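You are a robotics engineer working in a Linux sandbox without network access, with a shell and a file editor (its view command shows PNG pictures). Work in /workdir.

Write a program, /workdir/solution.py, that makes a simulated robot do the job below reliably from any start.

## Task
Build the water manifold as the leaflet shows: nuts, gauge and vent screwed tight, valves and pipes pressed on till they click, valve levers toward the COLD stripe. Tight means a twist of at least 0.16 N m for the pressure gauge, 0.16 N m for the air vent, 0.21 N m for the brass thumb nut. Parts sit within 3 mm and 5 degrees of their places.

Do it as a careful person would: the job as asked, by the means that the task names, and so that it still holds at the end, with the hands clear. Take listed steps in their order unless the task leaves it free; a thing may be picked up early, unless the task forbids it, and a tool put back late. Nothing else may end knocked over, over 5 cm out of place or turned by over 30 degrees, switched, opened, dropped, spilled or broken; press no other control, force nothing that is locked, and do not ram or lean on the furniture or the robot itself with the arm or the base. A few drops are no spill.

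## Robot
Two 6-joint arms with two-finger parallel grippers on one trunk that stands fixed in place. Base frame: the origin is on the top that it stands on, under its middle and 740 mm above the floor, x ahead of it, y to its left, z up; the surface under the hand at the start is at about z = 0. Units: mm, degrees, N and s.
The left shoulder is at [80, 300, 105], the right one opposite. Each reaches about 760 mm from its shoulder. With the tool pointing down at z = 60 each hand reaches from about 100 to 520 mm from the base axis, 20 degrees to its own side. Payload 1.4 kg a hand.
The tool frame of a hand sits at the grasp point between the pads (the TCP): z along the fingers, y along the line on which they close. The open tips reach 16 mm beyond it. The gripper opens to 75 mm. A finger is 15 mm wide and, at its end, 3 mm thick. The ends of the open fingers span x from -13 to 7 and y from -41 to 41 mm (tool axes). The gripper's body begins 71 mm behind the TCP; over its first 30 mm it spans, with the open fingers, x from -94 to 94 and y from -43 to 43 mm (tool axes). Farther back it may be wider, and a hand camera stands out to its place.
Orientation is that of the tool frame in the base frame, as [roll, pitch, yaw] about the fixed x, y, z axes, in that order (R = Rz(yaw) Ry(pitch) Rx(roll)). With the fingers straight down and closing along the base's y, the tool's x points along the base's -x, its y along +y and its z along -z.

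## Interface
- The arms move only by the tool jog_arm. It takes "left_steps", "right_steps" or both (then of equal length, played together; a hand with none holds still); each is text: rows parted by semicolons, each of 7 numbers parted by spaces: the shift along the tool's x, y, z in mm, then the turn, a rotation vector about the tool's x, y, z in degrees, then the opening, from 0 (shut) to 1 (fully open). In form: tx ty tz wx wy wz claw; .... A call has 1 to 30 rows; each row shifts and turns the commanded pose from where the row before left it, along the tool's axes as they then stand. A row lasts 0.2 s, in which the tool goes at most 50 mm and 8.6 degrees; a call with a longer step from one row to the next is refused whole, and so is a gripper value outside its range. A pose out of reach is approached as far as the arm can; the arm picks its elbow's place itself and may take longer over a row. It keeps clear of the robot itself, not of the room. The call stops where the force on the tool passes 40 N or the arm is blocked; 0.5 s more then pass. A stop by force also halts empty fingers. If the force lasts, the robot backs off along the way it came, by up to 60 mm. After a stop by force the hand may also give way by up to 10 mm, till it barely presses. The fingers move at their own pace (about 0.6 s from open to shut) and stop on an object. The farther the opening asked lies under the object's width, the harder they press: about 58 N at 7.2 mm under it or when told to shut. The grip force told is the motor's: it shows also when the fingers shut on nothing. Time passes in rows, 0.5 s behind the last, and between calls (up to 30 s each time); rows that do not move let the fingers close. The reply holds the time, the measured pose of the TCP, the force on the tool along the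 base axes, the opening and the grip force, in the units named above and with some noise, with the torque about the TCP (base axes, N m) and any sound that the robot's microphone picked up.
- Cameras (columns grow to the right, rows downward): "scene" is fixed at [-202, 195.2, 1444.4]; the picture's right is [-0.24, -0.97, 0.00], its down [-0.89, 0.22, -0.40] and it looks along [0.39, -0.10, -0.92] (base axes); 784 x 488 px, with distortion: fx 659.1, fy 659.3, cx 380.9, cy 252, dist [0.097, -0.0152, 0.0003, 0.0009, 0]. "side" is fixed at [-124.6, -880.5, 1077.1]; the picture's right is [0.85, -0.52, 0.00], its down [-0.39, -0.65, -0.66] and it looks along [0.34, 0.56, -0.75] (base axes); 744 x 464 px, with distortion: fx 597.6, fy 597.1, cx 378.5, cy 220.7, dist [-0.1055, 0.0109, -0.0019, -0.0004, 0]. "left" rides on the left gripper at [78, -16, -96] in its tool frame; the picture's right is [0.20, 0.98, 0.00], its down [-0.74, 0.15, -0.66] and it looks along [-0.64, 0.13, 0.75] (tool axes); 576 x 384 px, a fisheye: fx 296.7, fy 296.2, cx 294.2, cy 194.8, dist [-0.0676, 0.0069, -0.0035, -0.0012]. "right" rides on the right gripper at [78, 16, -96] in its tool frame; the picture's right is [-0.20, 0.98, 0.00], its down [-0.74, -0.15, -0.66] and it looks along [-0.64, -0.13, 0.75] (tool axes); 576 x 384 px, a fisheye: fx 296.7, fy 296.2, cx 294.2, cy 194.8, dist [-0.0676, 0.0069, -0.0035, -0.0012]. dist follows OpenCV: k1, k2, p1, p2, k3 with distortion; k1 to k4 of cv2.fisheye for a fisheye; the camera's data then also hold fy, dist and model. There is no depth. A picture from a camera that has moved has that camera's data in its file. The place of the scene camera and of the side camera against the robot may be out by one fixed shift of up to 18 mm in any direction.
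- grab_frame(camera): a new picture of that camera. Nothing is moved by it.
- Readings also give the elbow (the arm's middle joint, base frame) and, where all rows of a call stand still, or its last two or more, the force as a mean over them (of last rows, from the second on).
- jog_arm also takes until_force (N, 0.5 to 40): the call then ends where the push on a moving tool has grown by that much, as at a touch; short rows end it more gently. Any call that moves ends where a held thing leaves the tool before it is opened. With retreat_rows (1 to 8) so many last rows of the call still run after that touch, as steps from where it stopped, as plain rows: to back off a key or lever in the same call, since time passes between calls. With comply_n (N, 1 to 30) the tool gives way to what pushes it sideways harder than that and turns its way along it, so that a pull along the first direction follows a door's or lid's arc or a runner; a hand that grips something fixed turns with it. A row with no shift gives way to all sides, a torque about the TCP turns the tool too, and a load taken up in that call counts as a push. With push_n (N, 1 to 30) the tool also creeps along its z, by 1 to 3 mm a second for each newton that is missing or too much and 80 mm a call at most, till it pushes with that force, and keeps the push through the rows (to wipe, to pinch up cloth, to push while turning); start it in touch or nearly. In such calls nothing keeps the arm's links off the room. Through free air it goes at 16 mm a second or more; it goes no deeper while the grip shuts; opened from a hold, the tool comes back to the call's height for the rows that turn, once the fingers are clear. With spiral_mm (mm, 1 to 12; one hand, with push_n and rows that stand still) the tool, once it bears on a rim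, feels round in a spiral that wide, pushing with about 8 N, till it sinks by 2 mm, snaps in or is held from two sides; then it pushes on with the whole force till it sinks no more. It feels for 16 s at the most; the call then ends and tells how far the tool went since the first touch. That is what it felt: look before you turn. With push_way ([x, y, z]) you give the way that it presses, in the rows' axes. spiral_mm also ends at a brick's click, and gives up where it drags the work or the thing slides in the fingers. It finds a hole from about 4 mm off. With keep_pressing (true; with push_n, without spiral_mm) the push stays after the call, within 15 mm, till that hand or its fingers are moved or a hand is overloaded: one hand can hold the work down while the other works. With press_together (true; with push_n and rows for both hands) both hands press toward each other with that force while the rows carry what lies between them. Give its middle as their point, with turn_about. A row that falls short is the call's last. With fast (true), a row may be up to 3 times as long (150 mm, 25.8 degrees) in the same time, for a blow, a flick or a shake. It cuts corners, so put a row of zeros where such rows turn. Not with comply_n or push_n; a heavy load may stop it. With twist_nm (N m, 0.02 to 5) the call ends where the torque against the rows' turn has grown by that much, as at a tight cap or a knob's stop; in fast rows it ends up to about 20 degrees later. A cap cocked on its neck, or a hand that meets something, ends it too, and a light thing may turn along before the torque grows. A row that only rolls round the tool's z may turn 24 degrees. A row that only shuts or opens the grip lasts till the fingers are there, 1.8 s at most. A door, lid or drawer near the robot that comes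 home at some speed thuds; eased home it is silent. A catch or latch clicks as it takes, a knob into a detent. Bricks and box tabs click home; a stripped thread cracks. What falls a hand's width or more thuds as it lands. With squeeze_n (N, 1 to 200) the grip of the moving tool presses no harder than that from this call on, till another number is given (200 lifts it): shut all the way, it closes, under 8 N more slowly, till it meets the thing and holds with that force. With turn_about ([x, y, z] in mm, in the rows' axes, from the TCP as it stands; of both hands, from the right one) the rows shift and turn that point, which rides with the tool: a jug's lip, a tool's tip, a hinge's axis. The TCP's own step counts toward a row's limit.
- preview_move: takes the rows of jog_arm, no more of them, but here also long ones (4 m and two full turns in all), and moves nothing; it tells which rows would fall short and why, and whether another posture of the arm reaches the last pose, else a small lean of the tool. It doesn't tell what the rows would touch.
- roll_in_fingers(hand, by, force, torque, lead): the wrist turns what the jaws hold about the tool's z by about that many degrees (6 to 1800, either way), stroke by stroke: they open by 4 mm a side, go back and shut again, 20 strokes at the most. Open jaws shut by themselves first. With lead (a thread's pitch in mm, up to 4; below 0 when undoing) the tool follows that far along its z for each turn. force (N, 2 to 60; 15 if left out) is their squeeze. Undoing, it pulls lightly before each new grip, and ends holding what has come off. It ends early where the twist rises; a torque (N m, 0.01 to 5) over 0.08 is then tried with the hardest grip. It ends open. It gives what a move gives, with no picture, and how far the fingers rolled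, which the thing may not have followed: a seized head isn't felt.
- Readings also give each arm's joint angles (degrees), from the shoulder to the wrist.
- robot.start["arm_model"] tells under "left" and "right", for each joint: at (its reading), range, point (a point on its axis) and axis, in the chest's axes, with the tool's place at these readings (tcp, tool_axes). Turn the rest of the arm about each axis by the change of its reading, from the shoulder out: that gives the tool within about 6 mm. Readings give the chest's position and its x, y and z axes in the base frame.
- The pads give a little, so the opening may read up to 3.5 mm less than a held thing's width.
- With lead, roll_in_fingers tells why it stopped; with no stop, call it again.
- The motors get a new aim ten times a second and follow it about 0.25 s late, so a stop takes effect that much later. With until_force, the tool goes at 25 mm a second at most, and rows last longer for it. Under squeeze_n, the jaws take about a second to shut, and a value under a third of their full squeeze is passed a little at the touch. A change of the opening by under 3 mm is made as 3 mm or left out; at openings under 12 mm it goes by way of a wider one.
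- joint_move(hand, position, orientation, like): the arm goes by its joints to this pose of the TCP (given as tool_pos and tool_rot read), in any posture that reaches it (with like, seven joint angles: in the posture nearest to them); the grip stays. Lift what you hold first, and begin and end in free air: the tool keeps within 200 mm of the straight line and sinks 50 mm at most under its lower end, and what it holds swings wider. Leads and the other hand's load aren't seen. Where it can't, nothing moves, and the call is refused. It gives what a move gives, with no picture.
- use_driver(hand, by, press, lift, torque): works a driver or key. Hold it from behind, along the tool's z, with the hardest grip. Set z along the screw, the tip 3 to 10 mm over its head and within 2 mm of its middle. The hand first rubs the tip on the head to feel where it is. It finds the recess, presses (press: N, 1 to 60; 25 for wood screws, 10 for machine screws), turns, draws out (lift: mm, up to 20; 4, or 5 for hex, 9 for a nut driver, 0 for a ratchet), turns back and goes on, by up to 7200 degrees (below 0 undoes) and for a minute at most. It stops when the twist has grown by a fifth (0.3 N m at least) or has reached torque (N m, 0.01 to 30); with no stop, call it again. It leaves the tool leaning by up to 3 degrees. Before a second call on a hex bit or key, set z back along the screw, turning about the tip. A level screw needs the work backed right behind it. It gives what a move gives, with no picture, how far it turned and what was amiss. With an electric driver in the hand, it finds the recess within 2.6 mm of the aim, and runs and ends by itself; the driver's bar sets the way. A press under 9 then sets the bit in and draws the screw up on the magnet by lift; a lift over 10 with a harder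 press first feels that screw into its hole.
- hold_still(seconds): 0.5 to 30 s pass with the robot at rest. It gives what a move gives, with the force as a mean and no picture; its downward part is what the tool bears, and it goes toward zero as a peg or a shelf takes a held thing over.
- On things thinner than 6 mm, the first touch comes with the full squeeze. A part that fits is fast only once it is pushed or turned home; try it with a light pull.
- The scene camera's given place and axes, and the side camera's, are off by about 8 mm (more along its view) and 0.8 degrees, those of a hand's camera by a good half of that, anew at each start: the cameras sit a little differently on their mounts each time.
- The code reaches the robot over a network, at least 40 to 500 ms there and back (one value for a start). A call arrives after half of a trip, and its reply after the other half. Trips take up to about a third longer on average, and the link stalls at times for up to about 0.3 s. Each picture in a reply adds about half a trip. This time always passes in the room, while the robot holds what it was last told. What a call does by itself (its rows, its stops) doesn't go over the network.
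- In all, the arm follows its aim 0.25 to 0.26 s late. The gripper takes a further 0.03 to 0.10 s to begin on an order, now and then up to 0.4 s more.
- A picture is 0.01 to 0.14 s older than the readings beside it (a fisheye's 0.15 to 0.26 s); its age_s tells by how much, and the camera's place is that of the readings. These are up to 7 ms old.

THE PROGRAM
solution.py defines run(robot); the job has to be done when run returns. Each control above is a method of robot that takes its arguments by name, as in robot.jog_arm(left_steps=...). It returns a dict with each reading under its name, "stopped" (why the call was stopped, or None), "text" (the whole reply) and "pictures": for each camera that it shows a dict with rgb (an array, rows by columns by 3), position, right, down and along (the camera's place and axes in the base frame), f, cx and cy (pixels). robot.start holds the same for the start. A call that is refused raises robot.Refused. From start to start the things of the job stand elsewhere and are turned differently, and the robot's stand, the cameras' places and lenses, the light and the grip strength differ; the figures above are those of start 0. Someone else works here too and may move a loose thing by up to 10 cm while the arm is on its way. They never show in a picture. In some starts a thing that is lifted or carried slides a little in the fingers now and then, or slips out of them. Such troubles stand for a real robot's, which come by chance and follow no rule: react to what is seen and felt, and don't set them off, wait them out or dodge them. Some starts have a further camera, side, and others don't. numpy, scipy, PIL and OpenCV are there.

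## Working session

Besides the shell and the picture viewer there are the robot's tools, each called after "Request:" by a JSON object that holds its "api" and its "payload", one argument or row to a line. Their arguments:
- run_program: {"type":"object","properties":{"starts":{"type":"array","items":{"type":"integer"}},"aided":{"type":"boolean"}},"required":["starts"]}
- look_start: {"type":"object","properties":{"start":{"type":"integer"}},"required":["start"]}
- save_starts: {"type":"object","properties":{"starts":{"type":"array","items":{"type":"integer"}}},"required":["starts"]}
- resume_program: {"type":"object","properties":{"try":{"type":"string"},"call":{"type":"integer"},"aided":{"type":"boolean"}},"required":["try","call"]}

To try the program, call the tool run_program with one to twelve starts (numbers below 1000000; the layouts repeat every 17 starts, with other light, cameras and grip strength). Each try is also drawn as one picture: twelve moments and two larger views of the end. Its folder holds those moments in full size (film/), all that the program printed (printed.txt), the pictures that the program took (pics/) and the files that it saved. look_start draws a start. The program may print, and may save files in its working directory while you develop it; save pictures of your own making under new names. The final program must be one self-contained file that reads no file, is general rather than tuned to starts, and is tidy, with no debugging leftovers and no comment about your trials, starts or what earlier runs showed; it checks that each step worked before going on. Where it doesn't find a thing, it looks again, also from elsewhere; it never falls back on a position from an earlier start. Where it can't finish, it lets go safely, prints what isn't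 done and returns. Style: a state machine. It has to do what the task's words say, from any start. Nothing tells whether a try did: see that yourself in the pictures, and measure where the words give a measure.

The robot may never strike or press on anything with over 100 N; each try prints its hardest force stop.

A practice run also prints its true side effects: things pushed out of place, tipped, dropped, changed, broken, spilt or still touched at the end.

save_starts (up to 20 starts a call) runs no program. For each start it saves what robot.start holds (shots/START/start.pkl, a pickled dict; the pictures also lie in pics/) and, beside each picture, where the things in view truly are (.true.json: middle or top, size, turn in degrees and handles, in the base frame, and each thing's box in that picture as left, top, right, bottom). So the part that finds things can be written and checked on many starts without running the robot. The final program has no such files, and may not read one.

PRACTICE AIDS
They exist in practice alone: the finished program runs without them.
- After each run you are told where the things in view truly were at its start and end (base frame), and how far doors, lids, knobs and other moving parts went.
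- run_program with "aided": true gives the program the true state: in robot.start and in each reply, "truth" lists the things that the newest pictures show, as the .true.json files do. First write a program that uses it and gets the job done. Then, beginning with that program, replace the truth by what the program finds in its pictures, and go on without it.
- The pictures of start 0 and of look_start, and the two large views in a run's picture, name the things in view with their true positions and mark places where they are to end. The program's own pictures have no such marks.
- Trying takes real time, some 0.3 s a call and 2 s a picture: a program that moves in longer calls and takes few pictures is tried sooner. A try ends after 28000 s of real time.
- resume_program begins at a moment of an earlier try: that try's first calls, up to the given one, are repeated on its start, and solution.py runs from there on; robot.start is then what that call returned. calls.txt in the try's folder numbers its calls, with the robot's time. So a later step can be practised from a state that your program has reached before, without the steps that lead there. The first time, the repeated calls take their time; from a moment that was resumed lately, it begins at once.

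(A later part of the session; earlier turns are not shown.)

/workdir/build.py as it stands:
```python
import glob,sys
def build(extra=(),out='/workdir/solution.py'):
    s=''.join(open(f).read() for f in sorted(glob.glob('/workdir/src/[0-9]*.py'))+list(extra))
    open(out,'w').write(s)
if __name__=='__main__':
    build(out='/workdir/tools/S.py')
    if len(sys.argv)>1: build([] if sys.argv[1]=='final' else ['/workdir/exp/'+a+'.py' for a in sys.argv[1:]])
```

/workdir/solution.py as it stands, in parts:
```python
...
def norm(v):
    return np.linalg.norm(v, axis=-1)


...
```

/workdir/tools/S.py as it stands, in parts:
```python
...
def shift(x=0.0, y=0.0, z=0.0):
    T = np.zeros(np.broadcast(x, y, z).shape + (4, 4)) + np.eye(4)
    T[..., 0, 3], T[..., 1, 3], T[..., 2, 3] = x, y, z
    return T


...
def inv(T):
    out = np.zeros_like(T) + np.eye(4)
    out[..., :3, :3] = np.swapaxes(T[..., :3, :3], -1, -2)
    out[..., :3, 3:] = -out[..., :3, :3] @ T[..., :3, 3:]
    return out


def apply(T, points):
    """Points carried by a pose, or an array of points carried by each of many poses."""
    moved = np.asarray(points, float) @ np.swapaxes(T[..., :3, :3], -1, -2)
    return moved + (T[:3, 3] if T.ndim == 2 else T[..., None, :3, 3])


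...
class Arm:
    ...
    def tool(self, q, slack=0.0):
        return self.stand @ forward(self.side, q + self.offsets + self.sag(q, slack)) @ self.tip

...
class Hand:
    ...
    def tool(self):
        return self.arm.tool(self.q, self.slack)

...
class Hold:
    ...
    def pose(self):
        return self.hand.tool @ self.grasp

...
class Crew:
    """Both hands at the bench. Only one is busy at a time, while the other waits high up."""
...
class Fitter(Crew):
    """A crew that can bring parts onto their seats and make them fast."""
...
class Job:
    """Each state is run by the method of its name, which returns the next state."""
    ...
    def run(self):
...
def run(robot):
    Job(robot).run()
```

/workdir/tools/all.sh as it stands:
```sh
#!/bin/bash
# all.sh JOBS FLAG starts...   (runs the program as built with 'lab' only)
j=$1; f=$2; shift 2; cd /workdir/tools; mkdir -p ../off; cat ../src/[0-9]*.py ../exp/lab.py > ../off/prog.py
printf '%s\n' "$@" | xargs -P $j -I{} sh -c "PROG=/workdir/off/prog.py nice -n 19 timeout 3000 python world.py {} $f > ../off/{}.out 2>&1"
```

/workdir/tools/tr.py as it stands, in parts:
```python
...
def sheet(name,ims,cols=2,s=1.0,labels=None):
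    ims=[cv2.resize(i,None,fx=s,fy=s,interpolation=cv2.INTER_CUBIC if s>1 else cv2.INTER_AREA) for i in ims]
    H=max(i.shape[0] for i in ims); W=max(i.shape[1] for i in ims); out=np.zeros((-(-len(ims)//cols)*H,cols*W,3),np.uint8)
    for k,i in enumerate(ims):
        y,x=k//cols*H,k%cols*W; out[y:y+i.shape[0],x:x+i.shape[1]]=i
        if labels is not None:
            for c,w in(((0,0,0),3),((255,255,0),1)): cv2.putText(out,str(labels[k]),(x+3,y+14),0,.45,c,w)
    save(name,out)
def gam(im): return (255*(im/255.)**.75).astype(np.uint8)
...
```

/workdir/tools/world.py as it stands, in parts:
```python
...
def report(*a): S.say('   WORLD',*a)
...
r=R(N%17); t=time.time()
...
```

```bash
cd /workdir/tools; cat > f300.py <<'E'
_peck=S.Fitter.peck; _n=[0]
def peck(self,joint,seat,groping):
    _n[0]+=1
    if _n[0]==1 and N==8:
        H=r.H[self.hold.hand.name]; H.grasp=shift(z=13)@H.grasp; report('SLID 13')
    return _peck(self,joint,seat,groping)
S.Fitter.peck=peck
_dc=S.Crew.draw_clear
def dc(self):
    z=self.hold.pose[2,3]; _dc(self); report('draw_clear',self.hold.part.kind.name,round(z,1),round(self.hold.pose[2,3],1))
S.Crew.draw_clear=dc
_nu=S.Fitter.nudge
def nu(self,way):
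    T=self.hold.hand.tool; _nu(self,way); report('nudge',apply(inv(self.bench.plate),T[:3,3]).round(1),apply(inv(self.bench.plate),self.hold.hand.tool[:3,3]).round(1),self.hold.hand.width)
S.Fitter.nudge=nu
_ex=S.Job.exhausted
S.Job.exhausted=lambda self: _ex(self) or any(s.placed and s.kind is S.NUT for s in self.bench.steps)
S.run(r)
E
FROM=f300.py timeout 200 ./all.sh 2 n 8 15; tail -n 3 ../off/8.out ../off/15.out; grep -h "WORLD\|##" ../off/8/say.txt ../off/15/say.txt | cut -c1-170
```

```text
==> ../off/8.out <==
Not done: the blue pipe of panel 8 is not fitted.
Not done: the blue pipe of panel 8 is not fitted.
RESULT 8 robot 380s calls 127 real 64s bad ['nut:0.0', 'nut:loose', 'gauge:loose']16 setbacks 0 hits 2 stops 2 torques []

==> ../off/15.out <==
Not done: the blue pipe of panel 8 is not fitted.
Not done: the blue pipe of panel 8 is not fitted.
RESULT 15 robot 288s calls 94 real 56s bad ['nut:0.0', 'nut:loose', 'gauge:loose']16 setbacks 0 hits 3 stops 0 torques []
[118]    WORLD draw_clear blue bar 46.2 47.0
[152]    WORLD draw_clear blue bar 45.6 46.0
[157]    WORLD SLID 13
[157]    WORLD in blue bar 2.4
[168]    WORLD draw_clear blue bar 49.6 66.0
[173]    WORLD in blue bar 2.0
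[198]    WORLD draw_clear red bar 46.2 46.8
[206]    WORLD in red bar 0.4
[230]    WORLD draw_clear clamp 19.2 19.8
[239]    WORLD in clamp 0.1
[245]    WORLD HIT fingers clamp 2.7 ['nudge', 'glide', 'jog_arm']
[247]    WORLD nudge [130.2   1.7  58.1] [139.5   1.8  59.1] 28.0
[267]    WORLD draw_clear clamp 30.1 30.5
[304]    WORLD draw_clear clamp 18.0 17.0
[315]    WORLD in clamp 0.4
[322]    WORLD HIT fingers clamp 2.2 ['nudge', 'glide', 'jog_arm']
[323]    WORLD nudge [-130.4    3.4   59.7] [-139.1    2.8   60.6] 28.0
[352]    WORLD draw_clear nut 18.0 18.1
[360]    WORLD in nut 0.4
[134]    WORLD draw_clear red bar 45.4 45.5
[143]    WORLD in red bar 0.3
[167]    WORLD draw_clear blue bar 45.5 45.6
[176]    WORLD in blue bar 0.6
[198]    WORLD draw_clear clamp 18.6 18.8
[206]    WORLD in clamp 0.1
[212]    WORLD HIT fingers clamp 2.3 ['nudge', 'glide', 'jog_arm']
[214]    WORLD nudge [-129.2   -0.7   58.5] [-138.7   -0.7   59.9] 28.0
[230]    WORLD draw_clear clamp 18.4 18.5
[240]    WORLD in clamp 0.4
[246]    WORLD HIT fingers clamp 3.2 ['nudge', 'glide', 'jog_arm']
[246]    WORLD HIT fingers fixed2 2.4 ['nudge', 'glide', 'jog_arm']
[247]    WORLD nudge [129.1  -5.6  59. ] [141.4  -5.   62.5] 28.0
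[264]    WORLD draw_clear nut 18.4 18.3
[270]    WORLD in nut 0.4
```

```bash
cd /workdir; python - <<'E'
import glob,os
for r in ('020','021','022','023','024'):
    t0=os.stat(f'old/src_{r}').st_mtime; out=[]
    for d in glob.glob(f'runs/{r}_*'):
        t=max(os.stat(f).st_mtime for f in glob.glob(d+'/*') if os.path.isfile(f))
        out.append((round(t-t0),float(open(d+'/calls.txt').read().split('\n')[-2].split()[1])))
    print(r,[(a,round(b)) for a,b in sorted(out)][-6:])
E
cp -r src old/src_025; python build.py final; awk 'length>120' solution.py | wc -l; python -c "import ast;ast.parse(open('/workdir/solution.py').read())"; wc -l solution.py
```

```text
020 [(4101, 1156), (4125, 1168), (4204, 1179), (4250, 1183), (4276, 1177), (4319, 1173)]
021 [(4194, 1179), (4208, 1173), (4210, 1160), (4212, 1156), (4223, 1156), (4321, 1180)]
022 [(8633, 2082), (8639, 2171), (9019, 2170), (9260, 2212), (9346, 2260), (9444, 2240)]
023 [(7930, 2090), (8246, 2138), (8537, 2180), (8696, 2290), (8843, 2301), (8893, 2338)]
024 [(7807, 2065), (7888, 2135), (7913, 2130), (8124, 2244), (8258, 2298), (8843, 2256)]
0
3217 solution.py
```

Request:
{"api": "run_program", "payload": {
  "starts": [391,392,394,396,397,398,399,403,405,406]
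}}

```text
start 391: the program ran to its end; ended at 1750 s after 863 calls; force stops 0; side effects: none; picture: runs/025_start391/film.png
truly, at the start (base frame, mm): manifold backplate middle [319.0, 36.0, 34.0], turned -92.0 degrees; red banded manifold bar middle [351.0, 292.0, 27.0], turned 1.0 degrees; blue banded manifold bar middle [465.0, 353.0, 27.0], turned -3.0 degrees; clamp bar middle [350.0, 573.0, 10.0], turned -142.0 degrees; clamp bar middle [462.0, 120.0, 6.0], turned -22.0 degrees; brass thumb nut middle [609.0, 419.0, 7.0], turned -86.0 degrees; brass thumb nut middle [497.0, 91.0, 7.0], turned 31.0 degrees; pressure gauge middle [318.0, -234.0, 18.0], turned -51.0 degrees; air vent middle [337.0, -370.0, 15.0], turned 118.0 degrees; red shutoff valve middle [484.0, 1.0, 11.0], turned 99.0 degrees; red shutoff valve middle [498.0, -78.0, 11.0], turned 36.0 degrees; red shutoff valve middle [543.0, -433.0, 11.0], turned 8.0 degrees; blue shutoff valve middle [246.0, -237.0, 11.0], turned 174.0 degrees; blue shutoff valve middle [137.0, -49.0, 11.0], turned -108.0 degrees; blue shutoff valve middle [254.0, -477.0, 11.0], turned 13.0 degrees; red pipe tail middle [439.0, -195.0, 48.0], turned -90.0 degrees
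truly, at the end (base frame, mm): manifold backplate middle [319.0, 36.0, 34.0], turned -92.0 degrees; red banded manifold bar middle [355.0, 25.0, 41.0], turned -92.0 degrees; blue banded manifold bar middle [280.0, 28.0, 41.0], turned -92.0 degrees; clamp bar middle [313.0, -92.0, 48.0], turned 87.0 degrees; clamp bar middle [325.0, 165.0, 48.0], turned -93.0 degrees; brass thumb nut middle [313.0, -92.0, 61.0], turned -125.0 degrees; brass thumb nut middle [324.0, 164.0, 61.0], turned 11.0 degrees; pressure gauge middle [277.0, -47.0, 66.0], turned 17.0 degrees; air vent middle [352.0, -50.0, 76.0], turned 127.0 degrees; red shutoff valve middle [348.0, 6.0, 76.0], turned -92.0 degrees; red shutoff valve middle [350.0, 63.0, 76.0], turned -93.0 degrees; red shutoff valve middle [353.0, 118.0, 76.0], turned -92.0 degrees; blue shutoff valve middle [278.0, 122.0, 76.0], turned -92.0 degrees; blue shutoff valve middle [276.0, 66.0, 76.0], turned -93.0 degrees; blue shutoff valve middle [273.0, 9.0, 76.0], turned -92.0 degrees; red pipe tail middle [354.0, 6.0, 123.0], turned -63.0 degrees
The manifold is built.

start 392: the program ran to its end; ended at 1995 s after 1006 calls; force stops 0; side effects: none; picture: runs/025_start392/film.png
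truly, at the start (base frame, mm): manifold backplate middle [301.0, 95.0, 34.0], turned -89.0 degrees; red banded manifold bar middle [435.0, 344.0, 27.0], turned -1.0 degrees; blue banded manifold bar middle [462.0, 414.0, 27.0], turned 0.0 degrees; clamp bar middle [422.0, 560.0, 17.0], turned 136.0 degrees; clamp bar middle [481.0, 234.0, 6.0], turned 163.0 degrees; brass thumb nut middle [301.0, 599.0, 7.0], turned -146.0 degrees; brass thumb nut middle [653.0, 512.0, 7.0], turned 95.0 degrees; pressure gauge middle [191.0, -301.0, 18.0], turned 116.0 degrees; air vent middle [485.0, -205.0, 23.0], turned 152.0 degrees; red shutoff valve middle [205.0, -146.0, 11.0], turned -115.0 degrees; red shutoff valve middle [138.0, 111.0, 11.0], turned 69.0 degrees; red shutoff valve middle [578.0, -236.0, 11.0], turned -101.0 degrees; blue shutoff valve middle [471.0, 63.0, 11.0], turned -53.0 degrees; blue shutoff valve middle [478.0, -73.0, 11.0], turned -90.0 degrees; blue shutoff valve middle [504.0, -4.0, 11.0], turned 95.0 degrees; red pipe tail middle [439.0, -145.0, 48.0], turned -90.0 degrees
truly, at the end (base frame, mm): manifold backplate middle [301.0, 95.0, 34.0], turned -89.0 degrees; red banded manifold bar middle [339.0, 87.0, 41.0], turned -89.0 degrees; blue banded manifold bar middle [264.0, 86.0, 41.0], turned -89.0 degrees; clamp bar middle [302.0, -33.0, 48.0], turned 91.0 degrees; clamp bar middle [298.0, 223.0, 48.0], turned -90.0 degrees; brass thumb nut middle [299.0, 223.0, 61.0], turned -20.0 degrees; brass thumb nut middle [303.0, -33.0, 61.0], turned 129.0 degrees; pressure gauge middle [265.0, 11.0, 66.0], turned -21.0 degrees; air vent middle [340.0, 12.0, 76.0], turned -169.0 degrees; red shutoff valve middle [331.0, 180.0, 76.0], turned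 -89.0 degrees; red shutoff valve middle [331.0, 124.0, 76.0], turned -89.0 degrees; red shutoff valve middle [333.0, 68.0, 76.0], turned -90.0 degrees; blue shutoff valve middle [257.0, 123.0, 76.0], turned -89.0 degrees; blue shutoff valve middle [256.0, 179.0, 76.0], turned -89.0 degrees; blue shutoff valve middle [258.0, 67.0, 76.0], turned -89.0 degrees; red pipe tail middle [339.0, 68.0, 123.0], turned -59.0 degrees
Setback in state CARRY: the right hand met something
Setback in state PICK: the red valve does not come up
Setback in state ENTER: the red valve is upside down
The manifold is built.

start 394: the program ran to its end; ended at 2019 s after 1136 calls; force stops 0; side effects: none; picture: runs/025_start394/film.png
truly, at the start (base frame, mm): manifold backplate middle [320.0, -328.0, 34.0], turned 179.0 degrees; red banded manifold bar middle [196.0, -129.0, 27.0], turned 167.0 degrees; blue banded manifold bar middle [311.0, -22.0, 27.0], turned 6.0 degrees; clamp bar middle [402.0, 208.0, 16.0], turned -102.0 degrees; clamp bar middle [519.0, 133.0, 6.0], turned 157.0 degrees; brass thumb nut middle [218.0, 91.0, 7.0], turned -115.0 degrees; brass thumb nut middle [367.0, 225.0, 7.0], turned 18.0 degrees; pressure gauge middle [462.0, -632.0, 26.0], turned -174.0 degrees; air vent middle [371.0, -466.0, 15.0], turned -74.0 degrees; red shutoff valve middle [415.0, -813.0, 11.0], turned 123.0 degrees; red shutoff valve middle [215.0, -478.0, 11.0], turned -24.0 degrees; red shutoff valve middle [560.0, -777.0, 11.0], turned -41.0 degrees; blue shutoff valve middle [188.0, -772.0, 11.0], turned -172.0 degrees; blue shutoff valve middle [173.0, -648.0, 11.0], turned -114.0 degrees; blue shutoff valve middle [601.0, -537.0, 11.0], turned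 84.0 degrees; red pipe tail middle [418.0, -543.0, 48.0], turned -91.0 degrees
truly, at the end (base frame, mm): manifold backplate middle [320.0, -328.0, 34.0], turned 179.0 degrees; red banded manifold bar middle [311.0, -365.0, 41.0], turned 179.0 degrees; blue banded manifold bar middle [313.0, -290.0, 41.0], turned 179.0 degrees; clamp bar middle [449.0, -331.0, 48.0], turned 179.0 degrees; clamp bar middle [192.0, -327.0, 48.0], turned -1.0 degrees; brass thumb nut middle [448.0, -330.0, 61.0], turned 2.0 degrees; brass thumb nut middle [192.0, -326.0, 61.0], turned 66.0 degrees; pressure gauge middle [238.0, -289.0, 66.0], turned 165.0 degrees; air vent middle [236.0, -364.0, 76.0], turned 134.0 degrees; red shutoff valve middle [348.0, -360.0, 76.0], turned 180.0 degrees; red shutoff valve middle [404.0, -360.0, 76.0], turned 180.0 degrees; red shutoff valve middle [292.0, -359.0, 76.0], turned 180.0 degrees; blue shutoff valve middle [350.0, -285.0, 76.0], turned 180.0 degrees; blue shutoff valve middle [406.0, -286.0, 76.0], turned -180.0 degrees; blue shutoff valve middle [294.0, -284.0, 76.0], turned 180.0 degrees; red pipe tail middle [404.0, -367.0, 123.0], turned -61.0 degrees
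Setback in state PICK: there is no way to grip the red valve
Setback in state PICK: there is no way to grip the red valve
Setback in state PICK: there is no way to grip the red valve
Setback in state PICK: the fingers did not get hold of the red valve
The manifold is built.

start 396: the program ran to its end; ended at 1850 s after 920 calls; force stops 0; side effects: none; picture: runs/025_start396/film.png
truly, at the start (base frame, mm): manifold backplate middle [380.0, 117.0, 34.0], turned -66.0 degrees; red banded manifold bar middle [357.0, 349.0, 27.0], turned -1.0 degrees; blue banded manifold bar middle [399.0, 405.0, 27.0], turned 0.0 degrees; clamp bar middle [547.0, 468.0, 6.0], turned -65.0 degrees; clamp bar middle [102.0, 528.0, 6.0], turned -178.0 degrees; brass thumb nut middle [393.0, 588.0, 7.0], turned 146.0 degrees; brass thumb nut middle [209.0, 298.0, 7.0], turned -93.0 degrees; pressure gauge middle [552.0, -159.0, 18.0], turned -39.0 degrees; air vent middle [513.0, -289.0, 15.0], turned 38.0 degrees; red shutoff valve middle [629.0, -230.0, 11.0], turned -20.0 degrees; red shutoff valve middle [396.0, -402.0, 11.0], turned 81.0 degrees; red shutoff valve middle [312.0, -396.0, 11.0], turned 36.0 degrees; blue shutoff valve middle [319.0, -116.0, 11.0], turned -122.0 degrees; blue shutoff valve middle [285.0, -294.0, 11.0], turned -120.0 degrees; blue shutoff valve middle [282.0, -195.0, 11.0], turned 136.0 degrees; red pipe tail middle [439.0, -145.0, 48.0], turned -90.0 degrees
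truly, at the end (base frame, mm): manifold backplate middle [380.0, 117.0, 34.0], turned -66.0 degrees; red banded manifold bar middle [419.0, 123.0, 41.0], turned -66.0 degrees; blue banded manifold bar middle [351.0, 93.0, 41.0], turned -66.0 degrees; clamp bar middle [329.0, 235.0, 48.0], turned -67.0 degrees; clamp bar middle [433.0, 0.0, 48.0], turned -66.0 degrees; brass thumb nut middle [328.0, 234.0, 61.0], turned -84.0 degrees; brass thumb nut middle [432.0, 0.0, 61.0], turned -2.0 degrees; pressure gauge middle [381.0, 25.0, 66.0], turned 81.0 degrees; air vent middle [449.0, 55.0, 76.0], turned -58.0 degrees; red shutoff valve middle [398.0, 155.0, 76.0], turned -66.0 degrees; red shutoff valve middle [421.0, 104.0, 76.0], turned -66.0 degrees; red shutoff valve middle [375.0, 206.0, 76.0], turned -66.0 degrees; blue shutoff valve middle [330.0, 125.0, 76.0], turned -66.0 degrees; blue shutoff valve middle [353.0, 73.0, 76.0], turned -66.0 degrees; blue shutoff valve middle [307.0, 176.0, 76.0], turned -66.0 degrees; red pipe tail middle [403.0, 157.0, 123.0], turned -111.0 degrees
Setback in state PICK: the fingers did not get hold of the red valve
Setback in state CARRY: the left arm did not get there: it is out of reach
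The manifold is built.

start 397: the program ran to its end; ended at 2008 s after 1001 calls; force stops 0; side effects: none; picture: runs/025_start397/film.png
truly, at the start (base frame, mm): manifold backplate middle [325.0, 100.0, 34.0], turned -90.0 degrees; red banded manifold bar middle [448.0, 356.0, 27.0], turned 0.0 degrees; blue banded manifold bar middle [396.0, 412.0, 27.0], turned 1.0 degrees; clamp bar middle [464.0, 471.0, 6.0], turned 92.0 degrees; clamp bar middle [311.0, 577.0, 19.0], turned 175.0 degrees; brass thumb nut middle [626.0, 410.0, 7.0], turned 73.0 degrees; brass thumb nut middle [381.0, 610.0, 7.0], turned -17.0 degrees; pressure gauge middle [529.0, -200.0, 18.0], turned -145.0 degrees; air vent middle [478.0, -272.0, 23.0], turned -164.0 degrees; red shutoff valve middle [607.0, -270.0, 11.0], turned 157.0 degrees; red shutoff valve middle [283.0, -231.0, 11.0], turned -149.0 degrees; red shutoff valve middle [168.0, 128.0, 11.0], turned 70.0 degrees; blue shutoff valve middle [543.0, -277.0, 11.0], turned -12.0 degrees; blue shutoff valve middle [472.0, -76.0, 11.0], turned -82.0 degrees; blue shutoff valve middle [158.0, -118.0, 11.0], turned 86.0 degrees; red pipe tail middle [439.0, -145.0, 48.0], turned -90.0 degrees
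truly, at the end (base frame, mm): manifold backplate middle [325.0, 100.0, 34.0], turned -90.0 degrees; red banded manifold bar middle [363.0, 90.0, 41.0], turned -90.0 degrees; blue banded manifold bar middle [288.0, 91.0, 41.0], turned -90.0 degrees; clamp bar middle [325.0, -28.0, 48.0], turned 90.0 degrees; clamp bar middle [326.0, 228.0, 48.0], turned 89.0 degrees; brass thumb nut middle [325.0, -28.0, 61.0], turned 33.0 degrees; brass thumb nut middle [326.0, 228.0, 61.0], turned -82.0 degrees; pressure gauge middle [288.0, 16.0, 66.0], turned 117.0 degrees; air vent middle [362.0, 15.0, 76.0], turned 94.0 degrees; red shutoff valve middle [356.0, 71.0, 76.0], turned -91.0 degrees; red shutoff valve middle [357.0, 183.0, 76.0], turned -90.0 degrees; red shutoff valve middle [356.0, 127.0, 76.0], turned -92.0 degrees; blue shutoff valve middle [282.0, 128.0, 76.0], turned -90.0 degrees; blue shutoff valve middle [282.0, 72.0, 76.0], turned -91.0 degrees; blue shutoff valve middle [282.0, 184.0, 76.0], turned -90.0 degrees; red pipe tail middle [363.0, 71.0, 123.0], turned -60.0 degrees
Setback in state PICK: the fingers did not get hold of the clamp
The manifold is built.

start 398: the program ran to its end; ended at 1870 s after 908 calls; force stops 0; side effects: none; picture: runs/025_start398/film.png
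truly, at the start (base frame, mm): manifold backplate middle [335.0, -190.0, 34.0], turned -177.0 degrees; red banded manifold bar middle [261.0, 136.0, 27.0], turned 176.0 degrees; blue banded manifold bar middle [358.0, 209.0, 27.0], turned 1.0 degrees; clamp bar middle [399.0, 390.0, 6.0], turned 89.0 degrees; clamp bar middle [214.0, 274.0, 15.0], turned 67.0 degrees; brass thumb nut middle [429.0, 310.0, 7.0], turned 66.0 degrees; brass thumb nut middle [227.0, 50.0, 7.0], turned 173.0 degrees; pressure gauge middle [532.0, -364.0, 18.0], turned 24.0 degrees; air vent middle [473.0, -629.0, 15.0], turned -41.0 degrees; red shutoff valve middle [396.0, -676.0, 11.0], turned -172.0 degrees; red shutoff valve middle [656.0, -555.0, 11.0], turned 127.0 degrees; red shutoff valve middle [281.0, -579.0, 11.0], turned -176.0 degrees; blue shutoff valve middle [203.0, -34.0, 11.0], turned -142.0 degrees; blue shutoff valve middle [206.0, -432.0, 11.0], turned -19.0 degrees; blue shutoff valve middle [609.0, -365.0, 11.0], turned 48.0 degrees; red pipe tail middle [419.0, -355.0, 48.0], turned -87.0 degrees
truly, at the end (base frame, mm): manifold backplate middle [334.0, -189.0, 34.0], turned -177.0 degrees; red banded manifold bar middle [327.0, -227.0, 41.0], turned -177.0 degrees; blue banded manifold bar middle [323.0, -152.0, 41.0], turned -177.0 degrees; clamp bar middle [206.0, -197.0, 48.0], turned 3.0 degrees; clamp bar middle [463.0, -183.0, 48.0], turned 3.0 degrees; brass thumb nut middle [207.0, -196.0, 61.0], turned 4.0 degrees; brass thumb nut middle [462.0, -182.0, 61.0], turned 152.0 degrees; pressure gauge middle [248.0, -156.0, 66.0], turned -86.0 degrees; air vent middle [252.0, -232.0, 76.0], turned -41.0 degrees; red shutoff valve middle [363.0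, -219.0, 76.0], turned -176.0 degrees; red shutoff valve middle [307.0, -222.0, 76.0], turned -177.0 degrees; red shutoff valve middle [419.0, -216.0, 76.0], turned -176.0 degrees; blue shutoff valve middle [359.0, -144.0, 76.0], turned -176.0 degrees; blue shutoff valve middle [415.0, -141.0, 76.0], turned -177.0 degrees; blue shutoff valve middle [303.0, -147.0, 76.0], turned -177.0 degrees; red pipe tail middle [420.0, -223.0, 123.0], turned -71.0 degrees
The manifold is built.

start 399: the program ran to its end; ended at 2344 s after 1180 calls; force stops 2, the hardest at 44 N; side effects: none; picture: runs/025_start399/film.png
truly, at the start (base frame, mm): manifold backplate middle [165.0, 30.0, 34.0], turned 92.0 degrees; red banded manifold bar middle [293.0, 245.0, 27.0], turned 175.0 degrees; blue banded manifold bar middle [399.0, 305.0, 27.0], turned 0.0 degrees; clamp bar middle [397.0, 497.0, 6.0], turned -92.0 degrees; clamp bar middle [451.0, 410.0, 11.0], turned 176.0 degrees; brass thumb nut middle [119.0, 397.0, 7.0], turned 58.0 degrees; brass thumb nut middle [481.0, 404.0, 7.0], turned -69.0 degrees; pressure gauge middle [544.0, -365.0, 18.0], turned 145.0 degrees; air vent middle [335.0, -427.0, 15.0], turned -39.0 degrees; red shutoff valve middle [295.0, -227.0, 11.0], turned 33.0 degrees; red shutoff valve middle [230.0, -424.0, 11.0], turned -119.0 degrees; red shutoff valve middle [207.0, -333.0, 11.0], turned 127.0 degrees; blue shutoff valve middle [584.0, -244.0, 11.0], turned 117.0 degrees; blue shutoff valve middle [393.0, -124.0, 11.0], turned 69.0 degrees; blue shutoff valve middle [632.0, -347.0, 11.0], turned 14.0 degrees; red pipe tail middle [439.0, -245.0, 48.0], turned -90.0 degrees
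truly, at the end (base frame, mm): manifold backplate middle [165.0, 30.0, 34.0], turned 92.0 degrees; red banded manifold bar middle [127.0, 37.0, 41.0], turned 92.0 degrees; blue banded manifold bar middle [202.0, 39.0, 41.0], turned 92.0 degrees; clamp bar middle [161.0, 158.0, 48.0], turned -88.0 degrees; clamp bar middle [169.0, -99.0, 48.0], turned 92.0 degrees; brass thumb nut middle [169.0, -98.0, 61.0], turned 96.0 degrees; brass thumb nut middle [161.0, 158.0, 61.0], turned 56.0 degrees; pressure gauge middle [200.0, 114.0, 66.0], turned 91.0 degrees; air vent middle [125.0, 112.0, 76.0], turned 49.0 degrees; red shutoff valve middle [134.0, 1.0, 76.0], turned 94.0 degrees; red shutoff valve middle [133.0, 57.0, 76.0], turned 92.0 degrees; red shutoff valve middle [136.0, -55.0, 76.0], turned 92.0 degrees; blue shutoff valve middle [208.0, 58.0, 76.0], turned 93.0 degrees; blue shutoff valve middle [211.0, -54.0, 76.0], turned 92.0 degrees; blue shutoff valve middle [209.0, 2.0, 76.0], turned 91.0 degrees; red pipe tail middle [126.0, 56.0, 123.0], turned -28.0 degrees
Setback in state PICK: the left arm would meet the robot
Setback in state INSPECT: the left arm would meet the robot
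The manifold is built.

start 403: the program ran to its end; ended at 1977 s after 1010 calls; force stops 0; side effects: none; picture: runs/025_start403/film.png
truly, at the start (base frame, mm): manifold backplate middle [327.0, 31.0, 34.0], turned -88.0 degrees; red banded manifold bar middle [381.0, 252.0, 27.0], turned 1.0 degrees; blue banded manifold bar middle [395.0, 307.0, 27.0], turned -2.0 degrees; clamp bar middle [212.0, 417.0, 6.0], turned 22.0 degrees; clamp bar middle [531.0, 446.0, 20.0], turned 105.0 degrees; brass thumb nut middle [430.0, 404.0, 7.0], turned -91.0 degrees; brass thumb nut middle [538.0, 452.0, 7.0], turned -101.0 degrees; pressure gauge middle [491.0, -90.0, 18.0], turned -105.0 degrees; air vent middle [520.0, -199.0, 15.0], turned 68.0 degrees; red shutoff valve middle [178.0, -11.0, 11.0], turned 59.0 degrees; red shutoff valve middle [320.0, -335.0, 11.0], turned -65.0 degrees; red shutoff valve middle [605.0, -278.0, 11.0], turned 47.0 degrees; blue shutoff valve middle [449.0, -556.0, 11.0], turned 73.0 degrees; blue shutoff valve middle [203.0, -387.0, 11.0], turned 176.0 degrees; blue shutoff valve middle [157.0, -315.0, 11.0], turned 57.0 degrees; red pipe tail middle [439.0, -245.0, 48.0], turned -90.0 degrees
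truly, at the end (base frame, mm): manifold backplate middle [327.0, 31.0, 34.0], turned -88.0 degrees; red banded manifold bar middle [364.0, 22.0, 41.0], turned -88.0 degrees; blue banded manifold bar middle [290.0, 20.0, 41.0], turned -88.0 degrees; clamp bar middle [322.0, 160.0, 48.0], turned -88.0 degrees; clamp bar middle [332.0, -97.0, 48.0], turned 92.0 degrees; brass thumb nut middle [322.0, 159.0, 61.0], turned -121.0 degrees; brass thumb nut middle [331.0, -97.0, 61.0], turned -128.0 degrees; pressure gauge middle [292.0, -55.0, 66.0], turned -72.0 degrees; air vent middle [367.0, -52.0, 76.0], turned -173.0 degrees; red shutoff valve middle [357.0, 59.0, 76.0], turned -89.0 degrees; red shutoff valve middle [355.0, 115.0, 76.0], turned -89.0 degrees; red shutoff valve middle [358.0, 3.0, 76.0], turned -87.0 degrees; blue shutoff valve middle [284.0, 1.0, 76.0], turned -88.0 degrees; blue shutoff valve middle [282.0, 57.0, 76.0], turned -89.0 degrees; blue shutoff valve middle [280.0, 113.0, 76.0], turned -88.0 degrees; red pipe tail middle [363.0, 59.0, 123.0], turned -59.0 degrees
Setback in state INSPECT: the vent is not made out
Setback in state INSPECT: the vent is not made out
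Setback in state ENTER: the right arm did not get there: stopped in row 5 (right hand): the held thing left the tool; the commanded pose is now the measured one
Setback in state CARRY: the left arm did not get there: stopped in row 7 (left hand): the held thing left the tool; the commanded pose is now the measured one
Setback in state CARRY: the left arm did not get there: stopped in row 4 (left hand): the held thing left the tool; the commanded pose is now the measured one
The manifold is built.

start 405: the program ran to its end; ended at 1989 s after 895 calls; force stops 0; side effects: none; picture: runs/025_start405/film.png
truly, at the start (base frame, mm): manifold backplate middle [298.0, -16.0, 34.0], turned 2.0 degrees; red banded manifold bar middle [327.0, 134.0, 27.0], turned 172.0 degrees; blue banded manifold bar middle [385.0, 212.0, 27.0], turned 0.0 degrees; clamp bar middle [272.0, 404.0, 6.0], turned 48.0 degrees; clamp bar middle [478.0, 384.0, 18.0], turned 109.0 degrees; brass thumb nut middle [678.0, 146.0, 7.0], turned 107.0 degrees; brass thumb nut middle [453.0, 377.0, 7.0], turned -4.0 degrees; pressure gauge middle [510.0, -458.0, 18.0], turned 108.0 degrees; air vent middle [470.0, -600.0, 15.0], turned -118.0 degrees; red shutoff valve middle [210.0, -314.0, 11.0], turned 25.0 degrees; red shutoff valve middle [229.0, -625.0, 11.0], turned -155.0 degrees; red shutoff valve middle [626.0, -496.0, 11.0], turned -150.0 degrees; blue shutoff valve middle [74.0, -486.0, 11.0], turned 99.0 degrees; blue shutoff valve middle [200.0, -203.0, 11.0], turned -37.0 degrees; blue shutoff valve middle [135.0, -361.0, 11.0], turned 175.0 degrees; red pipe tail middle [373.0, -242.0, 48.0], turned -81.0 degrees
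truly, at the end (base frame, mm): manifold backplate middle [297.0, -16.0, 34.0], turned 2.0 degrees; red banded manifold bar middle [305.0, 22.0, 41.0], turned 2.0 degrees; blue banded manifold bar middle [307.0, -54.0, 41.0], turned 2.0 degrees; clamp bar middle [424.0, -12.0, 48.0], turned 2.0 degrees; clamp bar middle [169.0, -21.0, 48.0], turned 2.0 degrees; brass thumb nut middle [425.0, -12.0, 61.0], turned 121.0 degrees; brass thumb nut middle [169.0, -21.0, 61.0], turned 122.0 degrees; pressure gauge middle [381.0, -51.0, 66.0], turned 171.0 degrees; air vent middle [380.0, 25.0, 76.0], turned 45.0 degrees; red shutoff valve middle [324.0, 16.0, 76.0], turned 1.0 degrees; red shutoff valve middle [268.0, 14.0, 76.0], turned 2.0 degrees; red shutoff valve middle [212.0, 12.0, 76.0], turned 2.0 degrees; blue shutoff valve middle [270.0, -61.0, 76.0], turned 2.0 degrees; blue shutoff valve middle [326.0, -59.0, 76.0], turned 3.0 degrees; blue shutoff valve middle [214.0, -63.0, 76.0], turned 3.0 degrees; red pipe tail middle [324.0, 23.0, 123.0], turned -43.0 degrees
Setback in state ENTER: the clamp does not go onto its seat
Setback in state PICK: the right arm would meet the robot
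Setback in state INSPECT: the blue valve is not made out
The manifold is built.

start 406: the program ran to its end; ended at 2014 s after 915 calls; force stops 0; side effects: none; picture: runs/025_start406/film.png
truly, at the start (base frame, mm): manifold backplate middle [325.0, 50.0, 34.0], turned -90.0 degrees; red banded manifold bar middle [344.0, 280.0, 27.0], turned 0.0 degrees; blue banded manifold bar middle [337.0, 334.0, 27.0], turned 2.0 degrees; clamp bar middle [569.0, 451.0, 6.0], turned -124.0 degrees; clamp bar middle [271.0, 561.0, 6.0], turned 108.0 degrees; brass thumb nut middle [459.0, 210.0, 7.0], turned -53.0 degrees; brass thumb nut middle [455.0, 132.0, 7.0], turned 22.0 degrees; pressure gauge middle [294.0, -351.0, 18.0], turned -26.0 degrees; air vent middle [512.0, -345.0, 19.0], turned 22.0 degrees; red shutoff valve middle [498.0, -57.0, 11.0], turned 6.0 degrees; red shutoff valve middle [117.0, -122.0, 11.0], turned -115.0 degrees; red shutoff valve middle [580.0, -225.0, 11.0], turned 156.0 degrees; blue shutoff valve middle [184.0, -22.0, 11.0], turned 91.0 degrees; blue shutoff valve middle [214.0, -282.0, 11.0], turned 175.0 degrees; blue shutoff valve middle [237.0, -167.0, 11.0], turned -178.0 degrees; red pipe tail middle [444.0, -179.0, 48.0], turned -88.0 degrees
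truly, at the end (base frame, mm): manifold backplate middle [325.0, 50.0, 34.0], turned -90.0 degrees; red banded manifold bar middle [362.0, 40.0, 41.0], turned -90.0 degrees; blue banded manifold bar middle [287.0, 40.0, 41.0], turned -90.0 degrees; clamp bar middle [324.0, -78.0, 48.0], turned -90.0 degrees; clamp bar middle [324.0, 179.0, 48.0], turned 90.0 degrees; brass thumb nut middle [325.0, 178.0, 61.0], turned -66.0 degrees; brass thumb nut middle [325.0, -78.0, 61.0], turned 18.0 degrees; pressure gauge middle [287.0, -35.0, 66.0], turned -154.0 degrees; air vent middle [362.0, -35.0, 76.0], turned -38.0 degrees; red shutoff valve middle [356.0, 21.0, 76.0], turned -89.0 degrees; red shutoff valve middle [356.0, 133.0, 76.0], turned -90.0 degrees; red shutoff valve middle [356.0, 77.0, 76.0], turned -91.0 degrees; blue shutoff valve middle [281.0, 21.0, 76.0], turned -90.0 degrees; blue shutoff valve middle [281.0, 133.0, 76.0], turned -90.0 degrees; blue shutoff valve middle [281.0, 77.0, 76.0], turned -90.0 degrees; red pipe tail middle [362.0, 21.0, 123.0], turned -60.0 degrees
Setback in state ENTER: the clamp does not go onto its seat
Setback in state ENTER: the clamp does not go onto its seat
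The manifold is built.
```

```bash
cd /workdir/tools; cat > t205.py <<'E'
from tr import *
import json,os
ims=[];lab=[]
for n in (391,392,394,396,397,398,399,403,405,406):
    R=f'/workdir/runs/025_start{n}/pics/'
    ps=sorted(glob.glob(R+'*.png'),key=lambda p:int(os.path.basename(p).split('_')[0]))
    ims.append(gam(cv2.imread(ps[-1])[...,::-1])); lab.append(f'{n} {os.path.basename(ps[-1])}')
sheet('end_hand',ims,3,1.0,lab)
ims=[]
for n in (391,392,394,396,397,398,399,403,405,406):
    f=sorted(glob.glob(f'/workdir/runs/025_start{n}/film/*.png'))[-1]
    im=cv2.imread(f)[...,::-1]
    red=(im[...,0].astype(int)-im[...,1]>45)&(im[...,0].astype(int)-im[...,2]>45)&(np.abs(im[...,1].astype(int)-im[...,2])<14)
    ims.append(gam(np.ascontiguousarray(im)))
sheet('end_scene',ims,3,1.0,[391,392,394,396,397,398,399,403,405,406])
E
python t205.py; cmp ../solution.py ../runs/025_start406/solution.py && echo same
python - <<'E'
import numpy as np
D={391:((319,36,-92),[(355,25),(280,28)],[(313,-92),(325,165)]),392:((301,95,-89),[(339,87),(264,86)],[(302,-33),(298,223)]),394:((320,-328,179),[(311,-365),(313,-290)],[(449,-331),(192,-327)]),396:((380,117,-66),[(419,123),(351,93)],[(329,235),(433,0)]),397:((325,100,-90),[(363,90),(288,91)],[(325,-28),(326,228)]),398:((334,-189,-177),[(327,-227),(323,-152)],[(206,-197),(463,-183)]),399:((165,30,92),[(127,37),(202,39)],[(161,158),(169,-99)]),403:((327,31,-88),[(364,22),(290,20)],[(322,160),(332,-97)]),405:((297,-16,2),[(305,22),(307,-54)],[(424,-12),(169,-21)]),406:((325,50,-90),[(362,40),(287,40)],[(324,-78),(324,179)])}
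for n,((x,y,a),b,c) in D.items():
    a=np.radians(a); R=np.array([[np.cos(a),np.sin(a)],[-np.sin(a),np.cos(a)]]); B=(np.array(b)-(x,y))@R.T; C=(np.array(c)-(x,y))@R.T
    print(n,np.linalg.norm(B-[(9.2,37.5),(9.2,-37.5)],axis=1).round(1),np.linalg.norm(np.abs(C)-(128,0),axis=1).round(1))
E
```

```text
same
391 [1.3 1.2] [1.5 1.9]
392 [0.6 0.9] [1.2 0.8]
394 [0.9 1.6] [1.3 1.2]
396 [1.3 1.6] [1.5 0.9]
397 [0.9 0.5] [0. 1.]
398 [0.2 0.2] [1.3 1.4]
399 [0.9 1.5] [0.5 1.2]
403 [1.4 0.5] [1.2 0.5]
405 [0.2 1. ] [1.  0.5]
406 [0.9 0.9] [1.  1.4]
```

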